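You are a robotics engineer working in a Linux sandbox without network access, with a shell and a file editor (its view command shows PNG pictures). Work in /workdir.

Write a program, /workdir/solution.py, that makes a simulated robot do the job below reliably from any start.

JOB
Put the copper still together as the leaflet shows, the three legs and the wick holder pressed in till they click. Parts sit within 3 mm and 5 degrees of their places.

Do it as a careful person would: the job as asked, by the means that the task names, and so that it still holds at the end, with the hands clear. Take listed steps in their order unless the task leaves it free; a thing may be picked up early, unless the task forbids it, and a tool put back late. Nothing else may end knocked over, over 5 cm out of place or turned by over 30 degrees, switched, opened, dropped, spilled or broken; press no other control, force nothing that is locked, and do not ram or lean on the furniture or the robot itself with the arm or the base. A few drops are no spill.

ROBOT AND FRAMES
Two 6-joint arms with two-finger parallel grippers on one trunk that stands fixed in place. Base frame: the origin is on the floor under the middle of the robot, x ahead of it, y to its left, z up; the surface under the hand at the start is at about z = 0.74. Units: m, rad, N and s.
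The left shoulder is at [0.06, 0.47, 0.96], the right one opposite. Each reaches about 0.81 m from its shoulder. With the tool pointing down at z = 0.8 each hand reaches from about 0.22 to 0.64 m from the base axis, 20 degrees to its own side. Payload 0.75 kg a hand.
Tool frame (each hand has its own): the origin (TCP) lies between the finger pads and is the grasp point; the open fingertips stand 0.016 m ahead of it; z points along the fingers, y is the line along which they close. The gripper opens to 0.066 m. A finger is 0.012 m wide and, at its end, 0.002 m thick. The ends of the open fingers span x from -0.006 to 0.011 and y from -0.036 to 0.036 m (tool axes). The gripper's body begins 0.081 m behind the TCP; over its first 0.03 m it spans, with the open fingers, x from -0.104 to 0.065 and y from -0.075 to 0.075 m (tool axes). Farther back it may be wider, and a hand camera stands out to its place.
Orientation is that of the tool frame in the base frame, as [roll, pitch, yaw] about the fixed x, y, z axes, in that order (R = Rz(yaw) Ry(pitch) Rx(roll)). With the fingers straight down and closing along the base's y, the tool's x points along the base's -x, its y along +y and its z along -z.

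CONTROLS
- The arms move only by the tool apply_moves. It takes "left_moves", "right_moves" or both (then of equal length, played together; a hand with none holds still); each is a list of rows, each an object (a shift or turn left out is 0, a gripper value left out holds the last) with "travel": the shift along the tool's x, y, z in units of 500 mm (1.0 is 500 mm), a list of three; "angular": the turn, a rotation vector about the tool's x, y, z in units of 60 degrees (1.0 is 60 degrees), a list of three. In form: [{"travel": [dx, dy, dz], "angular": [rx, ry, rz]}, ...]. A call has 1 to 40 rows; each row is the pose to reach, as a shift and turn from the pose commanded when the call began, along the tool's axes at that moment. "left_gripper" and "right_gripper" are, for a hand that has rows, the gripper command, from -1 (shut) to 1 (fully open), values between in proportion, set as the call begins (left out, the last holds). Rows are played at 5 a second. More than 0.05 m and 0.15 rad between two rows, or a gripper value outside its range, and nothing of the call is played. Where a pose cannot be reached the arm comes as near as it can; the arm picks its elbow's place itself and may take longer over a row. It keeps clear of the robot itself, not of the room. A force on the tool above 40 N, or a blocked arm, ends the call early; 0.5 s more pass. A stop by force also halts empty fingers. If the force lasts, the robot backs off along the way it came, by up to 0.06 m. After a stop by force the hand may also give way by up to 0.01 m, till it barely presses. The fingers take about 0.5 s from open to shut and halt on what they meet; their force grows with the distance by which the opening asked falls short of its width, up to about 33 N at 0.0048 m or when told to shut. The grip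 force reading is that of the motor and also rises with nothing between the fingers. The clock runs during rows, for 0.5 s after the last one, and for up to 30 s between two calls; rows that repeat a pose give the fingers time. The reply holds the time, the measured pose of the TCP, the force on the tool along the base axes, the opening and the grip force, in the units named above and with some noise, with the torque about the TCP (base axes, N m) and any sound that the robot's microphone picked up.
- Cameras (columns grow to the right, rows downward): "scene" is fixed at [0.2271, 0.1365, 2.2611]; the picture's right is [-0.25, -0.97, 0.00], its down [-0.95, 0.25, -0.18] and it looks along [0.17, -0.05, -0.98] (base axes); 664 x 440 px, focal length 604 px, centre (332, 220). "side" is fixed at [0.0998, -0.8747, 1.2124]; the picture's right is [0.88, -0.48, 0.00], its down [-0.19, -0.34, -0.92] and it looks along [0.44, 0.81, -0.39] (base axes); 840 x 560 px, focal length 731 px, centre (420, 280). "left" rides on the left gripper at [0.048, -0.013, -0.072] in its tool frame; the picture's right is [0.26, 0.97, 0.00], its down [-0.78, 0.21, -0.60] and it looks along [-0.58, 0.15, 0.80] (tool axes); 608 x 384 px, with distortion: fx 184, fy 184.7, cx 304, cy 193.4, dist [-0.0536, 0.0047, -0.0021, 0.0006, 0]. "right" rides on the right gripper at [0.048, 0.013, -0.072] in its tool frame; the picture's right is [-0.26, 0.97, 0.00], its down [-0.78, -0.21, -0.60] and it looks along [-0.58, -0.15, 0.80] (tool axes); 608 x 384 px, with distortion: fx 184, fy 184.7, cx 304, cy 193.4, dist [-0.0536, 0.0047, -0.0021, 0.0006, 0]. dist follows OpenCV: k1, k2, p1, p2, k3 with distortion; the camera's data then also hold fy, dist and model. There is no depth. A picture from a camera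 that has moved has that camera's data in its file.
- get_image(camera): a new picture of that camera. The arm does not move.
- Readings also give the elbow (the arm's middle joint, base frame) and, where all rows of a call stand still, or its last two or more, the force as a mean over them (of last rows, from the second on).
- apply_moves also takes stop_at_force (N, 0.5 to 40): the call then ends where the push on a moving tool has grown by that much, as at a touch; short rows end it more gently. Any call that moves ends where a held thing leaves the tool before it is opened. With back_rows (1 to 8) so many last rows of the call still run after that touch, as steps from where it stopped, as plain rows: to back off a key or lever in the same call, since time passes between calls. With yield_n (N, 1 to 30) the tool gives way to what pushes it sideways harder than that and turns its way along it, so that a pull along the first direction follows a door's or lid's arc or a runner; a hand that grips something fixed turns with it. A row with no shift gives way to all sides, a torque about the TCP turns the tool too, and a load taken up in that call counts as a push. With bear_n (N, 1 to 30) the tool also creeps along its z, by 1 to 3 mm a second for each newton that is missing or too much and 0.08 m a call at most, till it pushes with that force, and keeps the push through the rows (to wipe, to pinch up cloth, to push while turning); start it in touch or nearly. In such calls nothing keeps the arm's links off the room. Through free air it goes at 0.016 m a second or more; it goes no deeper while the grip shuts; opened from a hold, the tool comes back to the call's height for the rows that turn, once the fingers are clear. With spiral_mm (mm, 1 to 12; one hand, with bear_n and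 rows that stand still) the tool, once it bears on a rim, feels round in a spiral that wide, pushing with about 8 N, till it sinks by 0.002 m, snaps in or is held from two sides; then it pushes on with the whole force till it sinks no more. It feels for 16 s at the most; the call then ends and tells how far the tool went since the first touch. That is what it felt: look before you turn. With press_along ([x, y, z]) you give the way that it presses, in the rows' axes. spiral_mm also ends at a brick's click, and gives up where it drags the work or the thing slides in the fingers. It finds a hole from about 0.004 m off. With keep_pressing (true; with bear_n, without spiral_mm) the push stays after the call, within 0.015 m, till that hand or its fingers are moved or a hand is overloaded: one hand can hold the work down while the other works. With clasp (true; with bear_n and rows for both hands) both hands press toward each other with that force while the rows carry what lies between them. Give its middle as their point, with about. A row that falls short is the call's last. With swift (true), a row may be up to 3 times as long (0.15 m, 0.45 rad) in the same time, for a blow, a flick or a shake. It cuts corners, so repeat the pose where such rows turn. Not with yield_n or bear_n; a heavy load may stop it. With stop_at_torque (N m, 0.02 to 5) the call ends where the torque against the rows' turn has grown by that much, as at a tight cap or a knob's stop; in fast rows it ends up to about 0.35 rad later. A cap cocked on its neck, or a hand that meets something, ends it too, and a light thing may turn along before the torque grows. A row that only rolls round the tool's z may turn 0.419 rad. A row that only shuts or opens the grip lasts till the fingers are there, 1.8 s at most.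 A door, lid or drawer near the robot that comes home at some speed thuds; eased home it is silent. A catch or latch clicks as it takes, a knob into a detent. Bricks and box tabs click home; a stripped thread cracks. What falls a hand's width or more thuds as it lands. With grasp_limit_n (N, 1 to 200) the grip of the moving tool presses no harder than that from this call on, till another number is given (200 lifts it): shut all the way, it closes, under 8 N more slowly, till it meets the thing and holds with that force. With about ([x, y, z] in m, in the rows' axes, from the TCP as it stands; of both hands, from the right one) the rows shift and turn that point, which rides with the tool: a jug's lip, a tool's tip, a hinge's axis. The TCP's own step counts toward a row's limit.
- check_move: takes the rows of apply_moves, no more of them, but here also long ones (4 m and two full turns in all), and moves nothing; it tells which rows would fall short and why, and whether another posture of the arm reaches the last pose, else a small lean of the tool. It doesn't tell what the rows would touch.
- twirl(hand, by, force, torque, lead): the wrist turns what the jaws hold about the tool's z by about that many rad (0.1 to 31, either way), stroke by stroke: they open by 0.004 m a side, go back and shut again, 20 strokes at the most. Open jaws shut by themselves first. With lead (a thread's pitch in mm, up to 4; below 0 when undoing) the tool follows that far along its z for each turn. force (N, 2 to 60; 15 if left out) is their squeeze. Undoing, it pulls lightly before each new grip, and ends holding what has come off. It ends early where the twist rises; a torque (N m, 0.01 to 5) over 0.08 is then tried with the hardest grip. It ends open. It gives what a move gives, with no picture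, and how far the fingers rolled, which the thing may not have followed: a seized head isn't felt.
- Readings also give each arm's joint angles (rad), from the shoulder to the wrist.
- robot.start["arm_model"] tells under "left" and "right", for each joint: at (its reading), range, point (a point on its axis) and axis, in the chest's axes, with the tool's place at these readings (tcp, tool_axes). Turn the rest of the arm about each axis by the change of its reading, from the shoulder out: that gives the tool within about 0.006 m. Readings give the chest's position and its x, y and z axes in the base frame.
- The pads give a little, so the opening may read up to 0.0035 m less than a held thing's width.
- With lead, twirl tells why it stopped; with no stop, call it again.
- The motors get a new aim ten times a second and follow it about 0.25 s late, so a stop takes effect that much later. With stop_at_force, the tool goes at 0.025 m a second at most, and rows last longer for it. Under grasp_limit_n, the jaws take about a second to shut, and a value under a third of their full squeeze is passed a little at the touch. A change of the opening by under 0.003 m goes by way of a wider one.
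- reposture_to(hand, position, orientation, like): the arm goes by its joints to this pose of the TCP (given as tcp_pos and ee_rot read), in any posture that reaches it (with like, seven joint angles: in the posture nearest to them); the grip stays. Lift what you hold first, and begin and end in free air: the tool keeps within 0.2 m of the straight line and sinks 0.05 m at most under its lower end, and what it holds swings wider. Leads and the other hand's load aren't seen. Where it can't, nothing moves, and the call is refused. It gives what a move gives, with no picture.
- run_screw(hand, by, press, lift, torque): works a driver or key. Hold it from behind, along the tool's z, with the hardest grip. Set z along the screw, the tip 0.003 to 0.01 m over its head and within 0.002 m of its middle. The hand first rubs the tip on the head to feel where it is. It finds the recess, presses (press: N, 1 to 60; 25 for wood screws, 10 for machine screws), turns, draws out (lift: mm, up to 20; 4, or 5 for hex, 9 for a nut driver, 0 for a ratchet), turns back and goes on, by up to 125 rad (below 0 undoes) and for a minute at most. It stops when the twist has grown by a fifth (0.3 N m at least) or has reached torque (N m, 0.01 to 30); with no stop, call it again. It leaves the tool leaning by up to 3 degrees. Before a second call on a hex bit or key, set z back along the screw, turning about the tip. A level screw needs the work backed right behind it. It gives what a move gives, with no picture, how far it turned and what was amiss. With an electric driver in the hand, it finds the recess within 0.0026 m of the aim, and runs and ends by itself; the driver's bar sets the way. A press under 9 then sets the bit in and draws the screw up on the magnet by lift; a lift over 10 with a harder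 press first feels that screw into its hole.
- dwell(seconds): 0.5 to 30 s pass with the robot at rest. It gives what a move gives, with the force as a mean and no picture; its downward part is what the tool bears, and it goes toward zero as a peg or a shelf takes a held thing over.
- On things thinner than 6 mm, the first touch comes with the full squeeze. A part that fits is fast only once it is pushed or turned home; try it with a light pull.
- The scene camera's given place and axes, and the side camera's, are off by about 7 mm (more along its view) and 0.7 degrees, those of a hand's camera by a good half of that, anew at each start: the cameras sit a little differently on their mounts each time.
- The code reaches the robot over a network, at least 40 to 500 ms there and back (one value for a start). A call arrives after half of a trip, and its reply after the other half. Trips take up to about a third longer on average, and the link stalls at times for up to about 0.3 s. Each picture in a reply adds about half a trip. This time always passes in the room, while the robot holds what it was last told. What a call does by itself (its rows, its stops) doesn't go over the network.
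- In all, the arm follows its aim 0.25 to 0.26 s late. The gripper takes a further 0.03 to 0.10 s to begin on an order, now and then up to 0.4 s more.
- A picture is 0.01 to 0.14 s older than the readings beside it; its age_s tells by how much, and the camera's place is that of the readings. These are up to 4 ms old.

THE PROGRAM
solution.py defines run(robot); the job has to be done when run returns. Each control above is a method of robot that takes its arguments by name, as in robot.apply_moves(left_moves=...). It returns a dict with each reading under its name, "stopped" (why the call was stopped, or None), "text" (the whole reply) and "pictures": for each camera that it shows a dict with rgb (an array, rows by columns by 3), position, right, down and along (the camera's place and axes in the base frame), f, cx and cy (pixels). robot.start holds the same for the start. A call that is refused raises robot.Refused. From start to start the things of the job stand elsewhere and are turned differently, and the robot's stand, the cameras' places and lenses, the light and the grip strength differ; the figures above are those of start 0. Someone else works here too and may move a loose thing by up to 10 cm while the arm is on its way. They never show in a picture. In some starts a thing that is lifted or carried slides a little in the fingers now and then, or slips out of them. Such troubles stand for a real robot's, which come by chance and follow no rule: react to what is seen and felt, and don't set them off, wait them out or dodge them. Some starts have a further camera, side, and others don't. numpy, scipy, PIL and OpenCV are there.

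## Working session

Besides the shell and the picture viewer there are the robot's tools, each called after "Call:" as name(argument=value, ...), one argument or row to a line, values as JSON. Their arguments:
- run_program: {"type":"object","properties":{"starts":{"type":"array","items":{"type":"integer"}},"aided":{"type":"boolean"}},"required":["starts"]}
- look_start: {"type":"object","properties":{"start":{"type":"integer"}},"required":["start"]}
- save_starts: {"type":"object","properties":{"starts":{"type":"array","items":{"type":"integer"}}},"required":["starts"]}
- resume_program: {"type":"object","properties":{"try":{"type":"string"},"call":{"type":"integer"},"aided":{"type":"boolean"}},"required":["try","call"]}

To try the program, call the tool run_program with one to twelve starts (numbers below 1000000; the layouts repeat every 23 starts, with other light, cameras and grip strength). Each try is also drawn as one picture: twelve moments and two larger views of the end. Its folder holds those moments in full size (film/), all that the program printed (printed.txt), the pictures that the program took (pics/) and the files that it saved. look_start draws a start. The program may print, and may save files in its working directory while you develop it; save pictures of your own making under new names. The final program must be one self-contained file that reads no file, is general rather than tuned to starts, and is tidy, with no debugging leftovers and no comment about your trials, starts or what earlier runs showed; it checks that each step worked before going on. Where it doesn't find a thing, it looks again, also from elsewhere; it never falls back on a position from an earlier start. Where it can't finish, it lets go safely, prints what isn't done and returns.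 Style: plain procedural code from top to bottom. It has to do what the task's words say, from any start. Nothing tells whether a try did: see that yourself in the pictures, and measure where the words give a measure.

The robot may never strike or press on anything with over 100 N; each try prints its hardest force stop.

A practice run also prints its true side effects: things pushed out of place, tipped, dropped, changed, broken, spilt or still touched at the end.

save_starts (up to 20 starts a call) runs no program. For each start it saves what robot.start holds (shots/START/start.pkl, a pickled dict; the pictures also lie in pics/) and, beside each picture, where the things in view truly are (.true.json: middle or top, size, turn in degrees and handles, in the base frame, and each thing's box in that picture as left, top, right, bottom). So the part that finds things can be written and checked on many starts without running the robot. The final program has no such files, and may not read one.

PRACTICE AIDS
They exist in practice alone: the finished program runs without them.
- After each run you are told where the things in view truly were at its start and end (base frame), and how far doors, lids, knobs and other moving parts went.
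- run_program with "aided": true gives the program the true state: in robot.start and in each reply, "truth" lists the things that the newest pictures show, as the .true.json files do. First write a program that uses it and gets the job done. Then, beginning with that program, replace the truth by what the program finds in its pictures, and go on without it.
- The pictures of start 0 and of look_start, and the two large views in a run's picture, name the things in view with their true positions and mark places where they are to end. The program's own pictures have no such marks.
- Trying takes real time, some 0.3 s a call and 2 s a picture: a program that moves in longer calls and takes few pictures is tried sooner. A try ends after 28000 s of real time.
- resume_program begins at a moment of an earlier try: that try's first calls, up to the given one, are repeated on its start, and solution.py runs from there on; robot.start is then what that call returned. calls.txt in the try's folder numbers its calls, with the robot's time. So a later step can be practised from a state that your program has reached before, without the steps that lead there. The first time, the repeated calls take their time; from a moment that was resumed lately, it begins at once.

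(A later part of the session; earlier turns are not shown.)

Call:
run_program(
  starts=[116,117,119,120,121,133,145,150],
  aided=true,
)

```text
start 116: the program ran to its end; ended at 820 s after 450 calls; force stops 0; side effects: none; picture: runs/025_start116/film.png
truly, at the start (base frame, m): still base middle [0.409, 0.047, 0.827], turned -45.0 degrees; spirit burner middle [0.279, 0.301, 0.759], turned -145.0 degrees; pot ring middle [0.375, 0.412, 0.759], turned -90.0 degrees; copper pot middle [0.391, 0.258, 0.783], turned 157.0 degrees; herb grid middle [0.533, 0.409, 0.761], turned -169.0 degrees; herb column middle [0.52, 0.243, 0.771], turned 148.0 degrees; onion head middle [0.52, -0.206, 0.774], turned 103.0 degrees; catch bottle middle [0.575, -0.435, 0.77], turned -135.0 degrees; porcelain funnel middle [0.481, -0.375, 0.766], turned -34.0 degrees; cooler bracket middle [0.312, -0.163, 0.763], turned -85.0 degrees; cooling pot middle [0.384, -0.411, 0.779], turned 61.0 degrees; cooling coil middle [0.677, -0.335, 0.784], turned 131.0 degrees; swan neck pipe middle [0.584, -0.256, 0.787], turned -92.0 degrees; thermometer middle [0.754, 0.358, 0.751], turned -80.0 degrees; wick holder middle [0.643, 0.294, 0.752], turned 89.0 degrees; stand leg middle [0.59, 0.445, 0.793], turned -90.0 degrees
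truly, at the end (base frame, m): still base middle [0.409, 0.047, 0.827], turned -45.0 degrees; spirit burner middle [0.36, 0.09, 0.777], turned 170.0 degrees; pot ring middle [0.361, 0.09, 0.833], turned -165.0 degrees; copper pot middle [0.362, 0.09, 0.862], turned 141.0 degrees; herb grid middle [0.361, 0.091, 0.896], turned 136.0 degrees; herb column middle [0.52, 0.243, 0.771], turned 148.0 degrees; onion head middle [0.52, -0.206, 0.774], turned 103.0 degrees; catch bottle middle [0.575, -0.435, 0.77], turned -135.0 degrees; porcelain funnel middle [0.481, -0.375, 0.766], turned -34.0 degrees; cooler bracket middle [0.312, -0.163, 0.763], turned -85.0 degrees; cooling pot middle [0.384, -0.411, 0.779], turned 61.0 degrees; cooling coil middle [0.677, -0.335, 0.784], turned 131.0 degrees; swan neck pipe middle [0.584, -0.256, 0.787], turned -92.0 degrees; thermometer middle [0.754, 0.358, 0.751], turned -80.0 degrees; wick holder middle [0.36, 0.09, 0.802], turned -170.0 degrees; stand leg middle [0.372, 0.048, 0.796], turned -145.0 degrees
Not in place: grid, column, onion head, bottle, funnel, bracket, cooling pot, coil, pipe, thermometer
calls 450 pics 206 cpu 259 wall 1235 mem 413

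start 117: the program ran to its end; ended at 1195 s after 698 calls; force stops 0; side effects: none; picture: runs/025_start117/film.png
truly, at the start (base frame, m): still base middle [0.547, 0.089, 0.827], turned -77.0 degrees; spirit burner middle [0.693, 0.371, 0.759], turned -41.0 degrees; pot ring middle [0.375, 0.462, 0.759], turned -90.0 degrees; copper pot middle [0.325, 0.33, 0.783], turned -78.0 degrees; herb grid middle [0.398, 0.223, 0.753], turned 95.0 degrees; herb column middle [0.344, 0.126, 0.763], turned 15.0 degrees; onion head middle [0.502, -0.131, 0.774], turned -89.0 degrees; catch bottle middle [0.693, -0.181, 0.77], turned 160.0 degrees; porcelain funnel middle [0.416, -0.372, 0.758], turned 67.0 degrees; cooler bracket middle [0.356, -0.064, 0.76], turned 29.0 degrees; cooling pot middle [0.509, -0.361, 0.779], turned 74.0 degrees; cooling coil middle [0.339, -0.287, 0.792], turned -109.0 degrees; swan neck pipe middle [0.583, -0.218, 0.787], turned -89.0 degrees; thermometer middle [0.399, 0.557, 0.751], turned 34.0 degrees; wick holder middle [0.555, 0.451, 0.762], turned -6.0 degrees; stand leg middle [0.59, 0.495, 0.793], turned -90.0 degrees
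truly, at the end (base frame, m): still base middle [0.547, 0.09, 0.827], turned -77.0 degrees; spirit burner middle [0.529, 0.151, 0.777], turned -57.0 degrees; pot ring middle [0.529, 0.152, 0.833], turned -77.0 degrees; copper pot middle [0.53, 0.151, 0.862], turned -86.0 degrees; herb grid middle [0.53, 0.15, 0.894], turned 78.0 degrees; herb column middle [0.53, 0.152, 0.91], turned 28.0 degrees; onion head middle [0.53, 0.152, 0.95], turned -55.0 degrees; catch bottle middle [0.561, 0.01, 0.788], turned 143.0 degrees; porcelain funnel middle [0.561, 0.012, 0.822], turned 39.0 degrees; cooler bracket middle [0.574, 0.014, 0.896], turned -77.0 degrees; cooling pot middle [0.562, 0.011, 0.884], turned 10.0 degrees; cooling coil middle [0.561, 0.011, 0.903], turned 6.0 degrees; swan neck pipe middle [0.546, 0.081, 0.973], turned -78.0 degrees; thermometer middle [0.53, 0.152, 1.007], turned -96.0 degrees; wick holder middle [0.529, 0.152, 0.802], turned -54.0 degrees; stand leg middle [0.516, 0.11, 0.796], turned 174.0 degrees
calls 698 pics 297 cpu 235 wall 1624 mem 352

start 119: the program ran to its end; ended at 1000 s after 645 calls; force stops 0; side effects: none; picture: runs/025_start119/film.png
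truly, at the start (base frame, m): still base middle [0.538, 0.029, 0.827], turned -91.0 degrees; spirit burner middle [0.711, 0.327, 0.759], turned 87.0 degrees; pot ring middle [0.356, 0.428, 0.759], turned -90.0 degrees; copper pot middle [0.334, 0.277, 0.783], turned 42.0 degrees; herb grid middle [0.33, 0.158, 0.753], turned -164.0 degrees; herb column middle [0.442, 0.253, 0.771], turned 102.0 degrees; onion head middle [0.414, -0.169, 0.774], turned -122.0 degrees; catch bottle middle [0.31, -0.237, 0.778], turned 98.0 degrees; porcelain funnel middle [0.443, -0.401, 0.758], turned 82.0 degrees; cooler bracket middle [0.356, 0.002, 0.755], turned -114.0 degrees; cooling pot middle [0.677, -0.215, 0.779], turned 76.0 degrees; cooling coil middle [0.359, -0.405, 0.788], turned -159.0 degrees; swan neck pipe middle [0.595, -0.255, 0.787], turned -90.0 degrees; thermometer middle [0.53, 0.475, 0.759], turned 97.0 degrees; wick holder middle [0.688, 0.383, 0.754], turned -76.0 degrees; stand leg middle [0.572, 0.461, 0.793], turned -90.0 degrees
truly, at the end (base frame, m): still base middle [0.537, 0.029, 0.827], turned -91.0 degrees; spirit burner middle [0.534, 0.095, 0.777], turned 86.0 degrees; pot ring middle [0.535, 0.094, 0.833], turned 149.0 degrees; copper pot middle [0.534, 0.094, 0.862], turned 13.0 degrees; herb grid middle [0.534, 0.093, 0.894], turned -25.0 degrees; herb column middle [0.534, 0.094, 0.91], turned 92.0 degrees; onion head middle [0.534, 0.094, 0.95], turned -107.0 degrees; catch bottle middle [0.531, -0.05, 0.788], turned -134.0 degrees; porcelain funnel middle [0.53, -0.05, 0.822], turned 0.0 degrees; cooler bracket middle [0.545, -0.051, 0.896], turned -91.0 degrees; cooling pot middle [0.533, -0.05, 0.884], turned 86.0 degrees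; cooling coil middle [0.533, -0.05, 0.903], turned -60.0 degrees; swan neck pipe middle [0.533, 0.022, 0.973], turned -91.0 degrees; thermometer middle [0.534, 0.095, 1.007], turned 97.0 degrees; wick holder middle [0.534, 0.095, 0.802], turned -76.0 degrees; stand leg middle [0.512, 0.057, 0.796], turned -132.0 degrees
calls 645 pics 273 cpu 228 wall 1429 mem 372

start 120: the program ran to its end; ended at 1110 s after 713 calls; force stops 0; side effects: none; picture: runs/025_start120/film.png
truly, at the start (base frame, m): still base middle [0.537, 0.095, 0.827], turned -87.0 degrees; spirit burner middle [0.544, 0.556, 0.762], turned 59.0 degrees; pot ring middle [0.375, 0.462, 0.759], turned -90.0 degrees; copper pot middle [0.502, 0.319, 0.783], turned -3.0 degrees; herb grid middle [0.729, 0.471, 0.753], turned -115.0 degrees; herb column middle [0.374, 0.192, 0.763], turned 10.0 degrees; onion head middle [0.386, 0.095, 0.766], turned 98.0 degrees; catch bottle middle [0.269, -0.273, 0.758], turned 94.0 degrees; porcelain funnel middle [0.441, -0.289, 0.766], turned 44.0 degrees; cooler bracket middle [0.362, -0.026, 0.755], turned -15.0 degrees; cooling pot middle [0.549, -0.376, 0.779], turned 136.0 degrees; cooling coil middle [0.409, -0.149, 0.792], turned 174.0 degrees; swan neck pipe middle [0.595, -0.205, 0.787], turned -90.0 degrees; thermometer middle [0.43, 0.302, 0.759], turned -92.0 degrees; wick holder middle [0.285, 0.208, 0.754], turned 114.0 degrees; stand leg middle [0.59, 0.495, 0.793], turned -90.0 degrees
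truly, at the end (base frame, m): still base middle [0.537, 0.095, 0.827], turned -87.0 degrees; spirit burner middle [0.529, 0.161, 0.777], turned 52.0 degrees; pot ring middle [0.53, 0.161, 0.833], turned -87.0 degrees; copper pot middle [0.53, 0.16, 0.862], turned -12.0 degrees; herb grid middle [0.53, 0.16, 0.894], turned 117.0 degrees; herb column middle [0.53, 0.16, 0.91], turned 32.0 degrees; onion head middle [0.53, 0.16, 0.95], turned 127.0 degrees; catch bottle middle [0.537, 0.015, 0.788], turned -99.0 degrees; porcelain funnel middle [0.538, 0.016, 0.822], turned 127.0 degrees; cooler bracket middle [0.55, 0.016, 0.896], turned -87.0 degrees; cooling pot middle [0.538, 0.016, 0.884], turned -134.0 degrees; cooling coil middle [0.537, 0.016, 0.903], turned -172.0 degrees; swan neck pipe middle [0.533, 0.088, 0.973], turned -87.0 degrees; thermometer middle [0.529, 0.16, 1.007], turned -129.0 degrees; wick holder middle [0.529, 0.161, 0.802], turned 127.0 degrees; stand leg middle [0.51, 0.121, 0.796], turned 172.0 degrees
calls 713 pics 305 cpu 252 wall 1542 mem 389

start 121: the program ran to its end; ended at 1161 s after 681 calls; force stops 0; side effects: none; picture: runs/025_start121/film.png
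truly, at the start (base frame, m): still base middle [0.541, 0.078, 0.827], turned -93.0 degrees; spirit burner middle [0.419, 0.289, 0.767], turned -63.0 degrees; pot ring middle [0.382, 0.415, 0.759], turned -89.0 degrees; copper pot middle [0.363, 0.17, 0.775], turned 147.0 degrees; herb grid middle [0.756, 0.331, 0.753], turned -31.0 degrees; herb column middle [0.391, -0.009, 0.763], turned -42.0 degrees; onion head middle [0.505, -0.157, 0.774], turned -85.0 degrees; catch bottle middle [0.299, 0.037, 0.77], turned -19.0 degrees; porcelain funnel middle [0.535, -0.43, 0.758], turned 95.0 degrees; cooler bracket middle [0.393, -0.153, 0.763], turned -112.0 degrees; cooling pot middle [0.346, -0.385, 0.787], turned 78.0 degrees; cooling coil middle [0.441, -0.394, 0.789], turned 7.0 degrees; swan neck pipe middle [0.593, -0.238, 0.787], turned -85.0 degrees; thermometer middle [0.282, 0.395, 0.751], turned -104.0 degrees; wick holder middle [0.332, 0.334, 0.762], turned 179.0 degrees; stand leg middle [0.597, 0.452, 0.793], turned -89.0 degrees
truly, at the end (base frame, m): still base middle [0.496, 0.051, 0.827], turned -95.0 degrees; spirit burner middle [0.496, 0.116, 0.777], turned -69.0 degrees; pot ring middle [0.497, 0.115, 0.833], turned -95.0 degrees; copper pot middle [0.497, 0.115, 0.862], turned 161.0 degrees; herb grid middle [0.496, 0.115, 0.894], turned -88.0 degrees; herb column middle [0.497, 0.115, 0.91], turned -67.0 degrees; onion head middle [0.497, 0.116, 0.95], turned 23.0 degrees; catch bottle middle [0.485, -0.028, 0.788], turned -65.0 degrees; porcelain funnel middle [0.485, -0.027, 0.822], turned 76.0 degrees; cooler bracket middle [0.498, -0.03, 0.896], turned -95.0 degrees; cooling pot middle [0.486, -0.028, 0.884], turned 83.0 degrees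; cooling coil middle [0.486, -0.028, 0.903], turned 82.0 degrees; swan neck pipe middle [0.491, 0.044, 0.973], turned -95.0 degrees; thermometer middle [0.497, 0.116, 1.007], turned -18.0 degrees; wick holder middle [0.496, 0.116, 0.802], turned 164.0 degrees; stand leg middle [0.472, 0.08, 0.796], turned 166.0 degrees
calls 681 pics 292 cpu 245 wall 1574 mem 387

start 133: the program ran to its end; ended at 1231 s after 744 calls; force stops 0; side effects: none; picture: runs/025_start133/film.png
truly, at the start (base frame, m): still base middle [0.582, 0.093, 0.827], turned -89.0 degrees; spirit burner middle [0.435, 0.237, 0.759], turned 16.0 degrees; pot ring middle [0.425, 0.462, 0.759], turned -90.0 degrees; copper pot middle [0.554, 0.446, 0.783], turned 33.0 degrees; herb grid middle [0.447, 0.122, 0.753], turned 178.0 degrees; herb column middle [0.765, 0.389, 0.763], turned 12.0 degrees; onion head middle [0.426, 0.02, 0.766], turned 118.0 degrees; catch bottle middle [0.402, -0.221, 0.778], turned 119.0 degrees; porcelain funnel middle [0.492, -0.314, 0.766], turned -9.0 degrees; cooler bracket middle [0.373, -0.14, 0.763], turned -89.0 degrees; cooling pot middle [0.705, -0.162, 0.779], turned -3.0 degrees; cooling coil middle [0.53, -0.216, 0.792], turned 64.0 degrees; swan neck pipe middle [0.645, -0.205, 0.787], turned -90.0 degrees; thermometer middle [0.383, 0.111, 0.751], turned 84.0 degrees; wick holder middle [0.331, 0.328, 0.754], turned -66.0 degrees; stand leg middle [0.64, 0.495, 0.793], turned -90.0 degrees
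truly, at the end (base frame, m): still base middle [0.58, 0.094, 0.827], turned -89.0 degrees; spirit burner middle [0.575, 0.159, 0.777], turned 47.0 degrees; pot ring middle [0.575, 0.159, 0.833], turned -89.0 degrees; copper pot middle [0.576, 0.159, 0.862], turned 4.0 degrees; herb grid middle [0.577, 0.159, 0.894], turned -171.0 degrees; herb column middle [0.576, 0.159, 0.91], turned -7.0 degrees; onion head middle [0.576, 0.159, 0.95], turned 138.0 degrees; catch bottle middle [0.578, 0.014, 0.788], turned -155.0 degrees; porcelain funnel middle [0.58, 0.015, 0.822], turned -89.0 degrees; cooler bracket middle [0.591, 0.014, 0.896], turned -89.0 degrees; cooling pot middle [0.579, 0.014, 0.884], turned -23.0 degrees; cooling coil middle [0.579, 0.015, 0.903], turned 175.0 degrees; swan neck pipe middle [0.578, 0.087, 0.973], turned -89.0 degrees; thermometer middle [0.577, 0.159, 1.007], turned 135.0 degrees; wick holder middle [0.575, 0.159, 0.802], turned -115.0 degrees; stand leg middle [0.554, 0.12, 0.796], turned -129.0 degrees
calls 744 pics 322 cpu 229 wall 1662 mem 394

start 145: the program ran to its end; ended at 1274 s after 735 calls; force stops 0; side effects: none; picture: runs/025_start145/film.png
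truly, at the start (base frame, m): still base middle [0.522, -0.07, 0.827], turned -88.0 degrees; spirit burner middle [0.496, 0.294, 0.767], turned 117.0 degrees; pot ring middle [0.381, 0.323, 0.759], turned -92.0 degrees; copper pot middle [0.365, 0.039, 0.775], turned -146.0 degrees; herb grid middle [0.695, 0.364, 0.753], turned -68.0 degrees; herb column middle [0.335, -0.094, 0.763], turned -105.0 degrees; onion head middle [0.413, -0.543, 0.766], turned 173.0 degrees; catch bottle middle [0.358, -0.379, 0.778], turned 167.0 degrees; porcelain funnel middle [0.539, -0.311, 0.766], turned 177.0 degrees; cooler bracket middle [0.294, -0.267, 0.761], turned 24.0 degrees; cooling pot middle [0.519, -0.512, 0.779], turned 63.0 degrees; cooling coil middle [0.394, -0.18, 0.784], turned -88.0 degrees; swan neck pipe middle [0.595, -0.355, 0.787], turned -90.0 degrees; thermometer middle [0.518, 0.111, 0.751], turned 29.0 degrees; wick holder middle [0.658, 0.244, 0.751], turned -163.0 degrees; stand leg middle [0.597, 0.349, 0.793], turned -92.0 degrees
truly, at the end (base frame, m): still base middle [0.521, -0.069, 0.827], turned -88.0 degrees; spirit burner middle [0.515, -0.005, 0.777], turned 121.0 degrees; pot ring middle [0.516, -0.005, 0.833], turned -88.0 degrees; copper pot middle [0.517, -0.005, 0.862], turned -164.0 degrees; herb grid middle [0.517, -0.005, 0.894], turned -106.0 degrees; herb column middle [0.517, -0.006, 0.91], turned -94.0 degrees; onion head middle [0.518, -0.006, 0.95], turned -69.0 degrees; catch bottle middle [0.52, -0.148, 0.788], turned -47.0 degrees; porcelain funnel middle [0.521, -0.148, 0.822], turned -170.0 degrees; cooler bracket middle [0.533, -0.149, 0.896], turned -88.0 degrees; cooling pot middle [0.521, -0.149, 0.884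], turned 106.0 degrees; cooling coil middle [0.52, -0.15, 0.903], turned -115.0 degrees; swan neck pipe middle [0.519, -0.078, 0.973], turned -89.0 degrees; thermometer middle [0.518, -0.006, 1.007], turned 70.0 degrees; wick holder middle [0.515, -0.005, 0.802], turned 61.0 degrees; stand leg middle [0.494, -0.043, 0.796], turned -120.0 degrees
calls 735 pics 309 cpu 304 wall 1690 mem 360

start 150: the program ran to its end; ended at 1442 s after 823 calls; force stops 0; side effects: none; picture: runs/025_start150/film.png
truly, at the start (base frame, m): still base middle [0.457, -0.006, 0.827], turned 42.0 degrees; spirit burner middle [0.493, 0.425, 0.767], turned 71.0 degrees; pot ring middle [0.375, 0.362, 0.759], turned -90.0 degrees; copper pot middle [0.32, 0.216, 0.783], turned -67.0 degrees; herb grid middle [0.753, 0.388, 0.753], turned 60.0 degrees; herb column middle [0.532, 0.199, 0.771], turned 8.0 degrees; onion head middle [0.325, -0.396, 0.774], turned -94.0 degrees; catch bottle middle [0.656, -0.248, 0.77], turned 135.0 degrees; porcelain funnel middle [0.534, -0.482, 0.758], turned -113.0 degrees; cooler bracket middle [0.315, -0.255, 0.766], turned 82.0 degrees; cooling pot middle [0.448, -0.457, 0.779], turned 173.0 degrees; cooling coil middle [0.518, -0.266, 0.792], turned -93.0 degrees; swan neck pipe middle [0.595, -0.305, 0.787], turned -90.0 degrees; thermometer middle [0.689, 0.283, 0.751], turned -163.0 degrees; wick holder middle [0.644, 0.196, 0.751], turned -35.0 degrees; stand leg middle [0.59, 0.395, 0.793], turned -90.0 degrees
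truly, at the end (base frame, m): still base middle [0.457, -0.006, 0.827], turned 41.0 degrees; spirit burner middle [0.41, -0.051, 0.777], turned 7.0 degrees; pot ring middle [0.411, -0.052, 0.833], turned -79.0 degrees; copper pot middle [0.412, -0.052, 0.862], turned -95.0 degrees; herb grid middle [0.412, -0.052, 0.894], turned -11.0 degrees; herb column middle [0.412, -0.052, 0.91], turned -11.0 degrees; onion head middle [0.412, -0.051, 0.95], turned -62.0 degrees; catch bottle middle [0.519, 0.045, 0.788], turned -158.0 degrees; porcelain funnel middle [0.519, 0.045, 0.822], turned -131.0 degrees; cooler bracket middle [0.51, 0.054, 0.896], turned 41.0 degrees; cooling pot middle [0.519, 0.045, 0.884], turned -7.0 degrees; cooling coil middle [0.52, 0.046, 0.903], turned -123.0 degrees; swan neck pipe middle [0.467, -0.003, 0.973], turned 42.0 degrees; thermometer middle [0.413, -0.051, 1.007], turned 86.0 degrees; wick holder middle [0.41, -0.051, 0.802], turned -156.0 degrees; stand leg middle [0.454, -0.043, 0.796], turned -99.0 degrees
calls 823 pics 332 cpu 363 wall 1812 mem 405
```

```bash
cd /workdir; grep -n "STEP grid" runs/025_start116/trace.txt | head; awk '/STEP grid/{f=1} f' runs/025_start116/trace.txt | cut -c1-220 | head -90
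```

```text
200:[375 p170 674s] STEP grid
254:[441 p206 769s] STEP grid
256:[442 p206 776s] STEP grid
258:[443 p206 781s] STEP grid
260:[444 p206 787s] STEP grid
262:[445 p206 793s] STEP grid
264:[446 p206 798s] STEP grid
266:[447 p206 804s] STEP grid
268:[448 p206 810s] STEP grid
270:[449 p206 815s] STEP grid
[375 p170 674s] STEP grid
[375 p170 674s] plan grid left -2.43 False
[379 p171 688s] pick grid 0.76 [ -0.2   5.1  46.9 -16.2  -0.6  -5.2]
[381 p172 690s] pick grid 0.75 [-1.2 -1.7 26.3  0.9 -3.3  4.7]
[383 p173 693s] pick grid 0.67 [-0.2  0.1  1.2  1.7 -4.2  4.4]
[385 p173 696s] shut 12.9 22.3
[387 p174 698s] lifted 12.9 0.73 [ 0.  -0.  -0.6 -9.9  8.4 -0. ]
[391 p176 708s] check 0.63 0.68 0.69 [ -1.1  -0.4  37.8   9.9 -16.4  -0. ]
[394 p178 711s] check 0.61 0.66 0.69 [ 0.4  0.5 24.5 -1.5  2.6 -0. ]
[395 p178 714s] down [ 3.1  0.9 19.4  0.  -4.4 -0. ] [-3.5 13.2 22.   1.9 -9.8 -2.3] [1.1, 0.4, 3.5]
[396 p178 715s] down [ 3.3  0.1 16.2 -1.4 -8.2 -0. ] [ -2.6 -21.5  21.5   2.2 -10.   -4.7] [7.7, -7.5, 1.5]
[397 p178 717s] down [ 2.4 -0.1 13.   4.7 -6.7  0. ] [ 1.2 18.3 17.2 -2.2 -9.3  3.6] [1.1, -0.8, 9.8]
[398 p178 718s] down [  3.    0.5  11.2   3.3 -11.4   0. ] [ 2.7 23.4 17.4 -5.6 -7.9  1.7] [0.5, -0.2, 11.2]
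[399 p178 720s] down [  2.9   0.4   8.6   2.1 -13.4  -0. ] [ 1.  24.6 12.3 -3.8 -2.1  3.3] [0.2, -1.0, 8.8]
[400 p178 721s] down [ 2.6  0.5  3.8  2.2 -7.4  0. ] [ 0.1 18.8 14.3 -3.5 -4.2  0. ] [0.4, 0.0, 6.6]
[401 p178 723s] down [ 1.3  0.3  1.9  2.5 -2.4  0. ] [  0.6  21.1  16.5  -4.6 -13.7   3.1] [1.3, -0.6, 16.9]
[402 p178 724s] down [ 0.8  0.5  1.6  2.4 -2.4 -0. ] [  1.   21.9  13.4  -4.9 -11.9   2.1] [0.5, 0.8, 13.8]
[403 p178 726s] down [ 0.5  0.7  1.2  2.5 -0.4 -0. ] [ -0.3  21.5  13.6  -5.1 -13.1   1.5] [-0.6, 1.3, 13.7]
[405 p180 726s] wider pot 0.33 0.54 11.8
[405 p180 726s] wider grid 0.27 0.45 7.01
[405 p180 726s] check 0.45 0.55 0.68 [  -3.7   -0.7    2.9  -17.3 -110.9   -0. ]
[408 p182 731s] wider pot 0.27 0.33 8.17
[408 p182 731s] wider grid 0.4 0.57 6.91
[408 p182 731s] check 0.57 0.26 0.68 [   7.5   -0.4    7.2   11.1 -296.3   -0. ]
[409 p182 738s] down [ 0.7  0.5  5.1  0.4 -1.   0. ] [ -1.7  20.5  16.1   0.4 -13.7  -0.4] [-11.6, 14.9, 5.8]
[410 p182 740s] down [ 0.5  0.6  5.3  1.8 -8.1  0. ] [ -2.  -13.3  13.5  -3.1 -13.   -2.6] [9.5, -13.3, 6.3]
[412 p184 740s] wider pot 0.39 0.43 -0.04
[412 p184 740s] wider grid 0.37 0.56 7.24
[412 p184 740s] check 0.56 0.39 0.69 [   1.4   -0.     5.5    8.  -127.2   -0. ]
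[413 p184 746s] push 5 [-2.4, 0.9, 12.4] [-0.4 36.6  2.7 -0.6 -2.5  2.5]
[415 p186 746s] wider pot 0.4 0.45 0.89
[415 p186 746s] check 0.56 0.4 0.7 [   1.3   -0.2    5.1    8.4 -129.8    0. ]
[417 p188 746s] check 0.56 0.43 0.69 [   1.    -0.3    4.7    8.3 -130.1   -0. ]
[417 p188 746s] down [   0.1    0.2    4.7    8.3 -130.1   -0. ] [-0.3 35.6  1.9 -0.7 -3.6  2.3] None
[417 p188 746s] down [   0.1    0.2    4.7    8.3 -130.1   -0. ] [-0.3 35.6  1.9 -0.7 -3.6  2.3] None
[419 p190 746s] check 0.56 0.45 0.69 [   1.1   -0.4    4.6    8.4 -131.3    0. ]
[420 p190 752s] push 5 [-9.3, 10.8, 9.1] [ 0.6 34.4 -1.3 -3.2 -7.6  1. ]
[422 p192 752s] check 0.49 0.47 0.67 [  -0.4   -0.5    3.7   -3.3 -136.2    0. ]
[424 p194 752s] check 0.49 0.48 0.68 [  -0.4   -0.6    3.7   -5.8 -138.3   -0. ]
[424 p194 752s] down [  -0.1   -1.5    3.7   -5.8 -138.3   -0. ] [  0.1  32.1   6.   -1.8 -11.2   2.7] None
[424 p194 752s] down [  -0.1   -1.5    3.7   -5.8 -138.3   -0. ] [  0.1  32.1   6.   -1.8 -11.2   2.7] None
[426 p196 752s] check 0.5 0.49 0.68 [  -0.5   -0.5    3.7   -5.5 -139.8   -0. ]
[427 p196 758s] push 5 [1.6, -1.3, 16.5] [ -0.   31.2   9.9   0.2 -11.    3.1]
[429 p198 758s] check 0.48 0.54 0.67 [  -1.1   -0.5    3.1   -4.4 -149.6    0. ]
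[431 p200 758s] check 0.49 0.56 0.67 [  -1.2   -0.4    2.9   -3.6 -154.1    0. ]
[431 p200 758s] down [  -0.8    0.5    2.9   -3.6 -154.1    0. ] [ 0.5 32.2  7.7 -1.3 -9.8  3.1] None
[431 p200 758s] down [  -0.8    0.5    2.9   -3.6 -154.1    0. ] [ 0.5 32.2  7.7 -1.3 -9.8  3.1] None
[433 p202 758s] check 0.5 0.57 0.67 [  -1.3   -0.3    2.7   -3.1 -156.1   -0. ]
[434 p202 763s] push 5 [-0.4, -1.2, 14.2] [  0.1  31.5   9.3  -1.7 -10.7   2.7]
[436 p204 763s] check 0.49 0.6 0.67 [  -1.6   -0.3    2.1   -4.  -159.7    0. ]
[441 p206 769s] wider pot 0.5 0.6 7.04
[441 p206 769s] wider grid 0.41 0.65 10.49
[441 p206 769s] check 0.65 0.6 0.65 [   2.9    0.2    2.2   14.2 -411.3   -0. ]
[441 p206 769s] PLACED grid 2.89 2.18 23.58 [-60.3  -4.2 143.4] [ 2.3 -1.7 56.6]
[441 p206 769s] STEP grid
[441 p206 769s] plan grid left -6.44 False
[442 p206 776s] STEP grid
[442 p206 776s] plan grid left -6.44 False
[443 p206 781s] STEP grid
[443 p206 781s] plan grid left -6.44 False
[444 p206 787s] STEP grid
[444 p206 787s] plan grid left -6.44 False
[445 p206 793s] STEP grid
[445 p206 793s] plan grid left -6.44 False
[446 p206 798s] STEP grid
[446 p206 798s] plan grid left -6.44 False
[447 p206 804s] STEP grid
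[447 p206 804s] plan grid left -6.44 False
[448 p206 810s] STEP grid
[448 p206 810s] plan grid left -6.44 False
[449 p206 815s] STEP grid
[449 p206 815s] plan grid left -6.44 False
```

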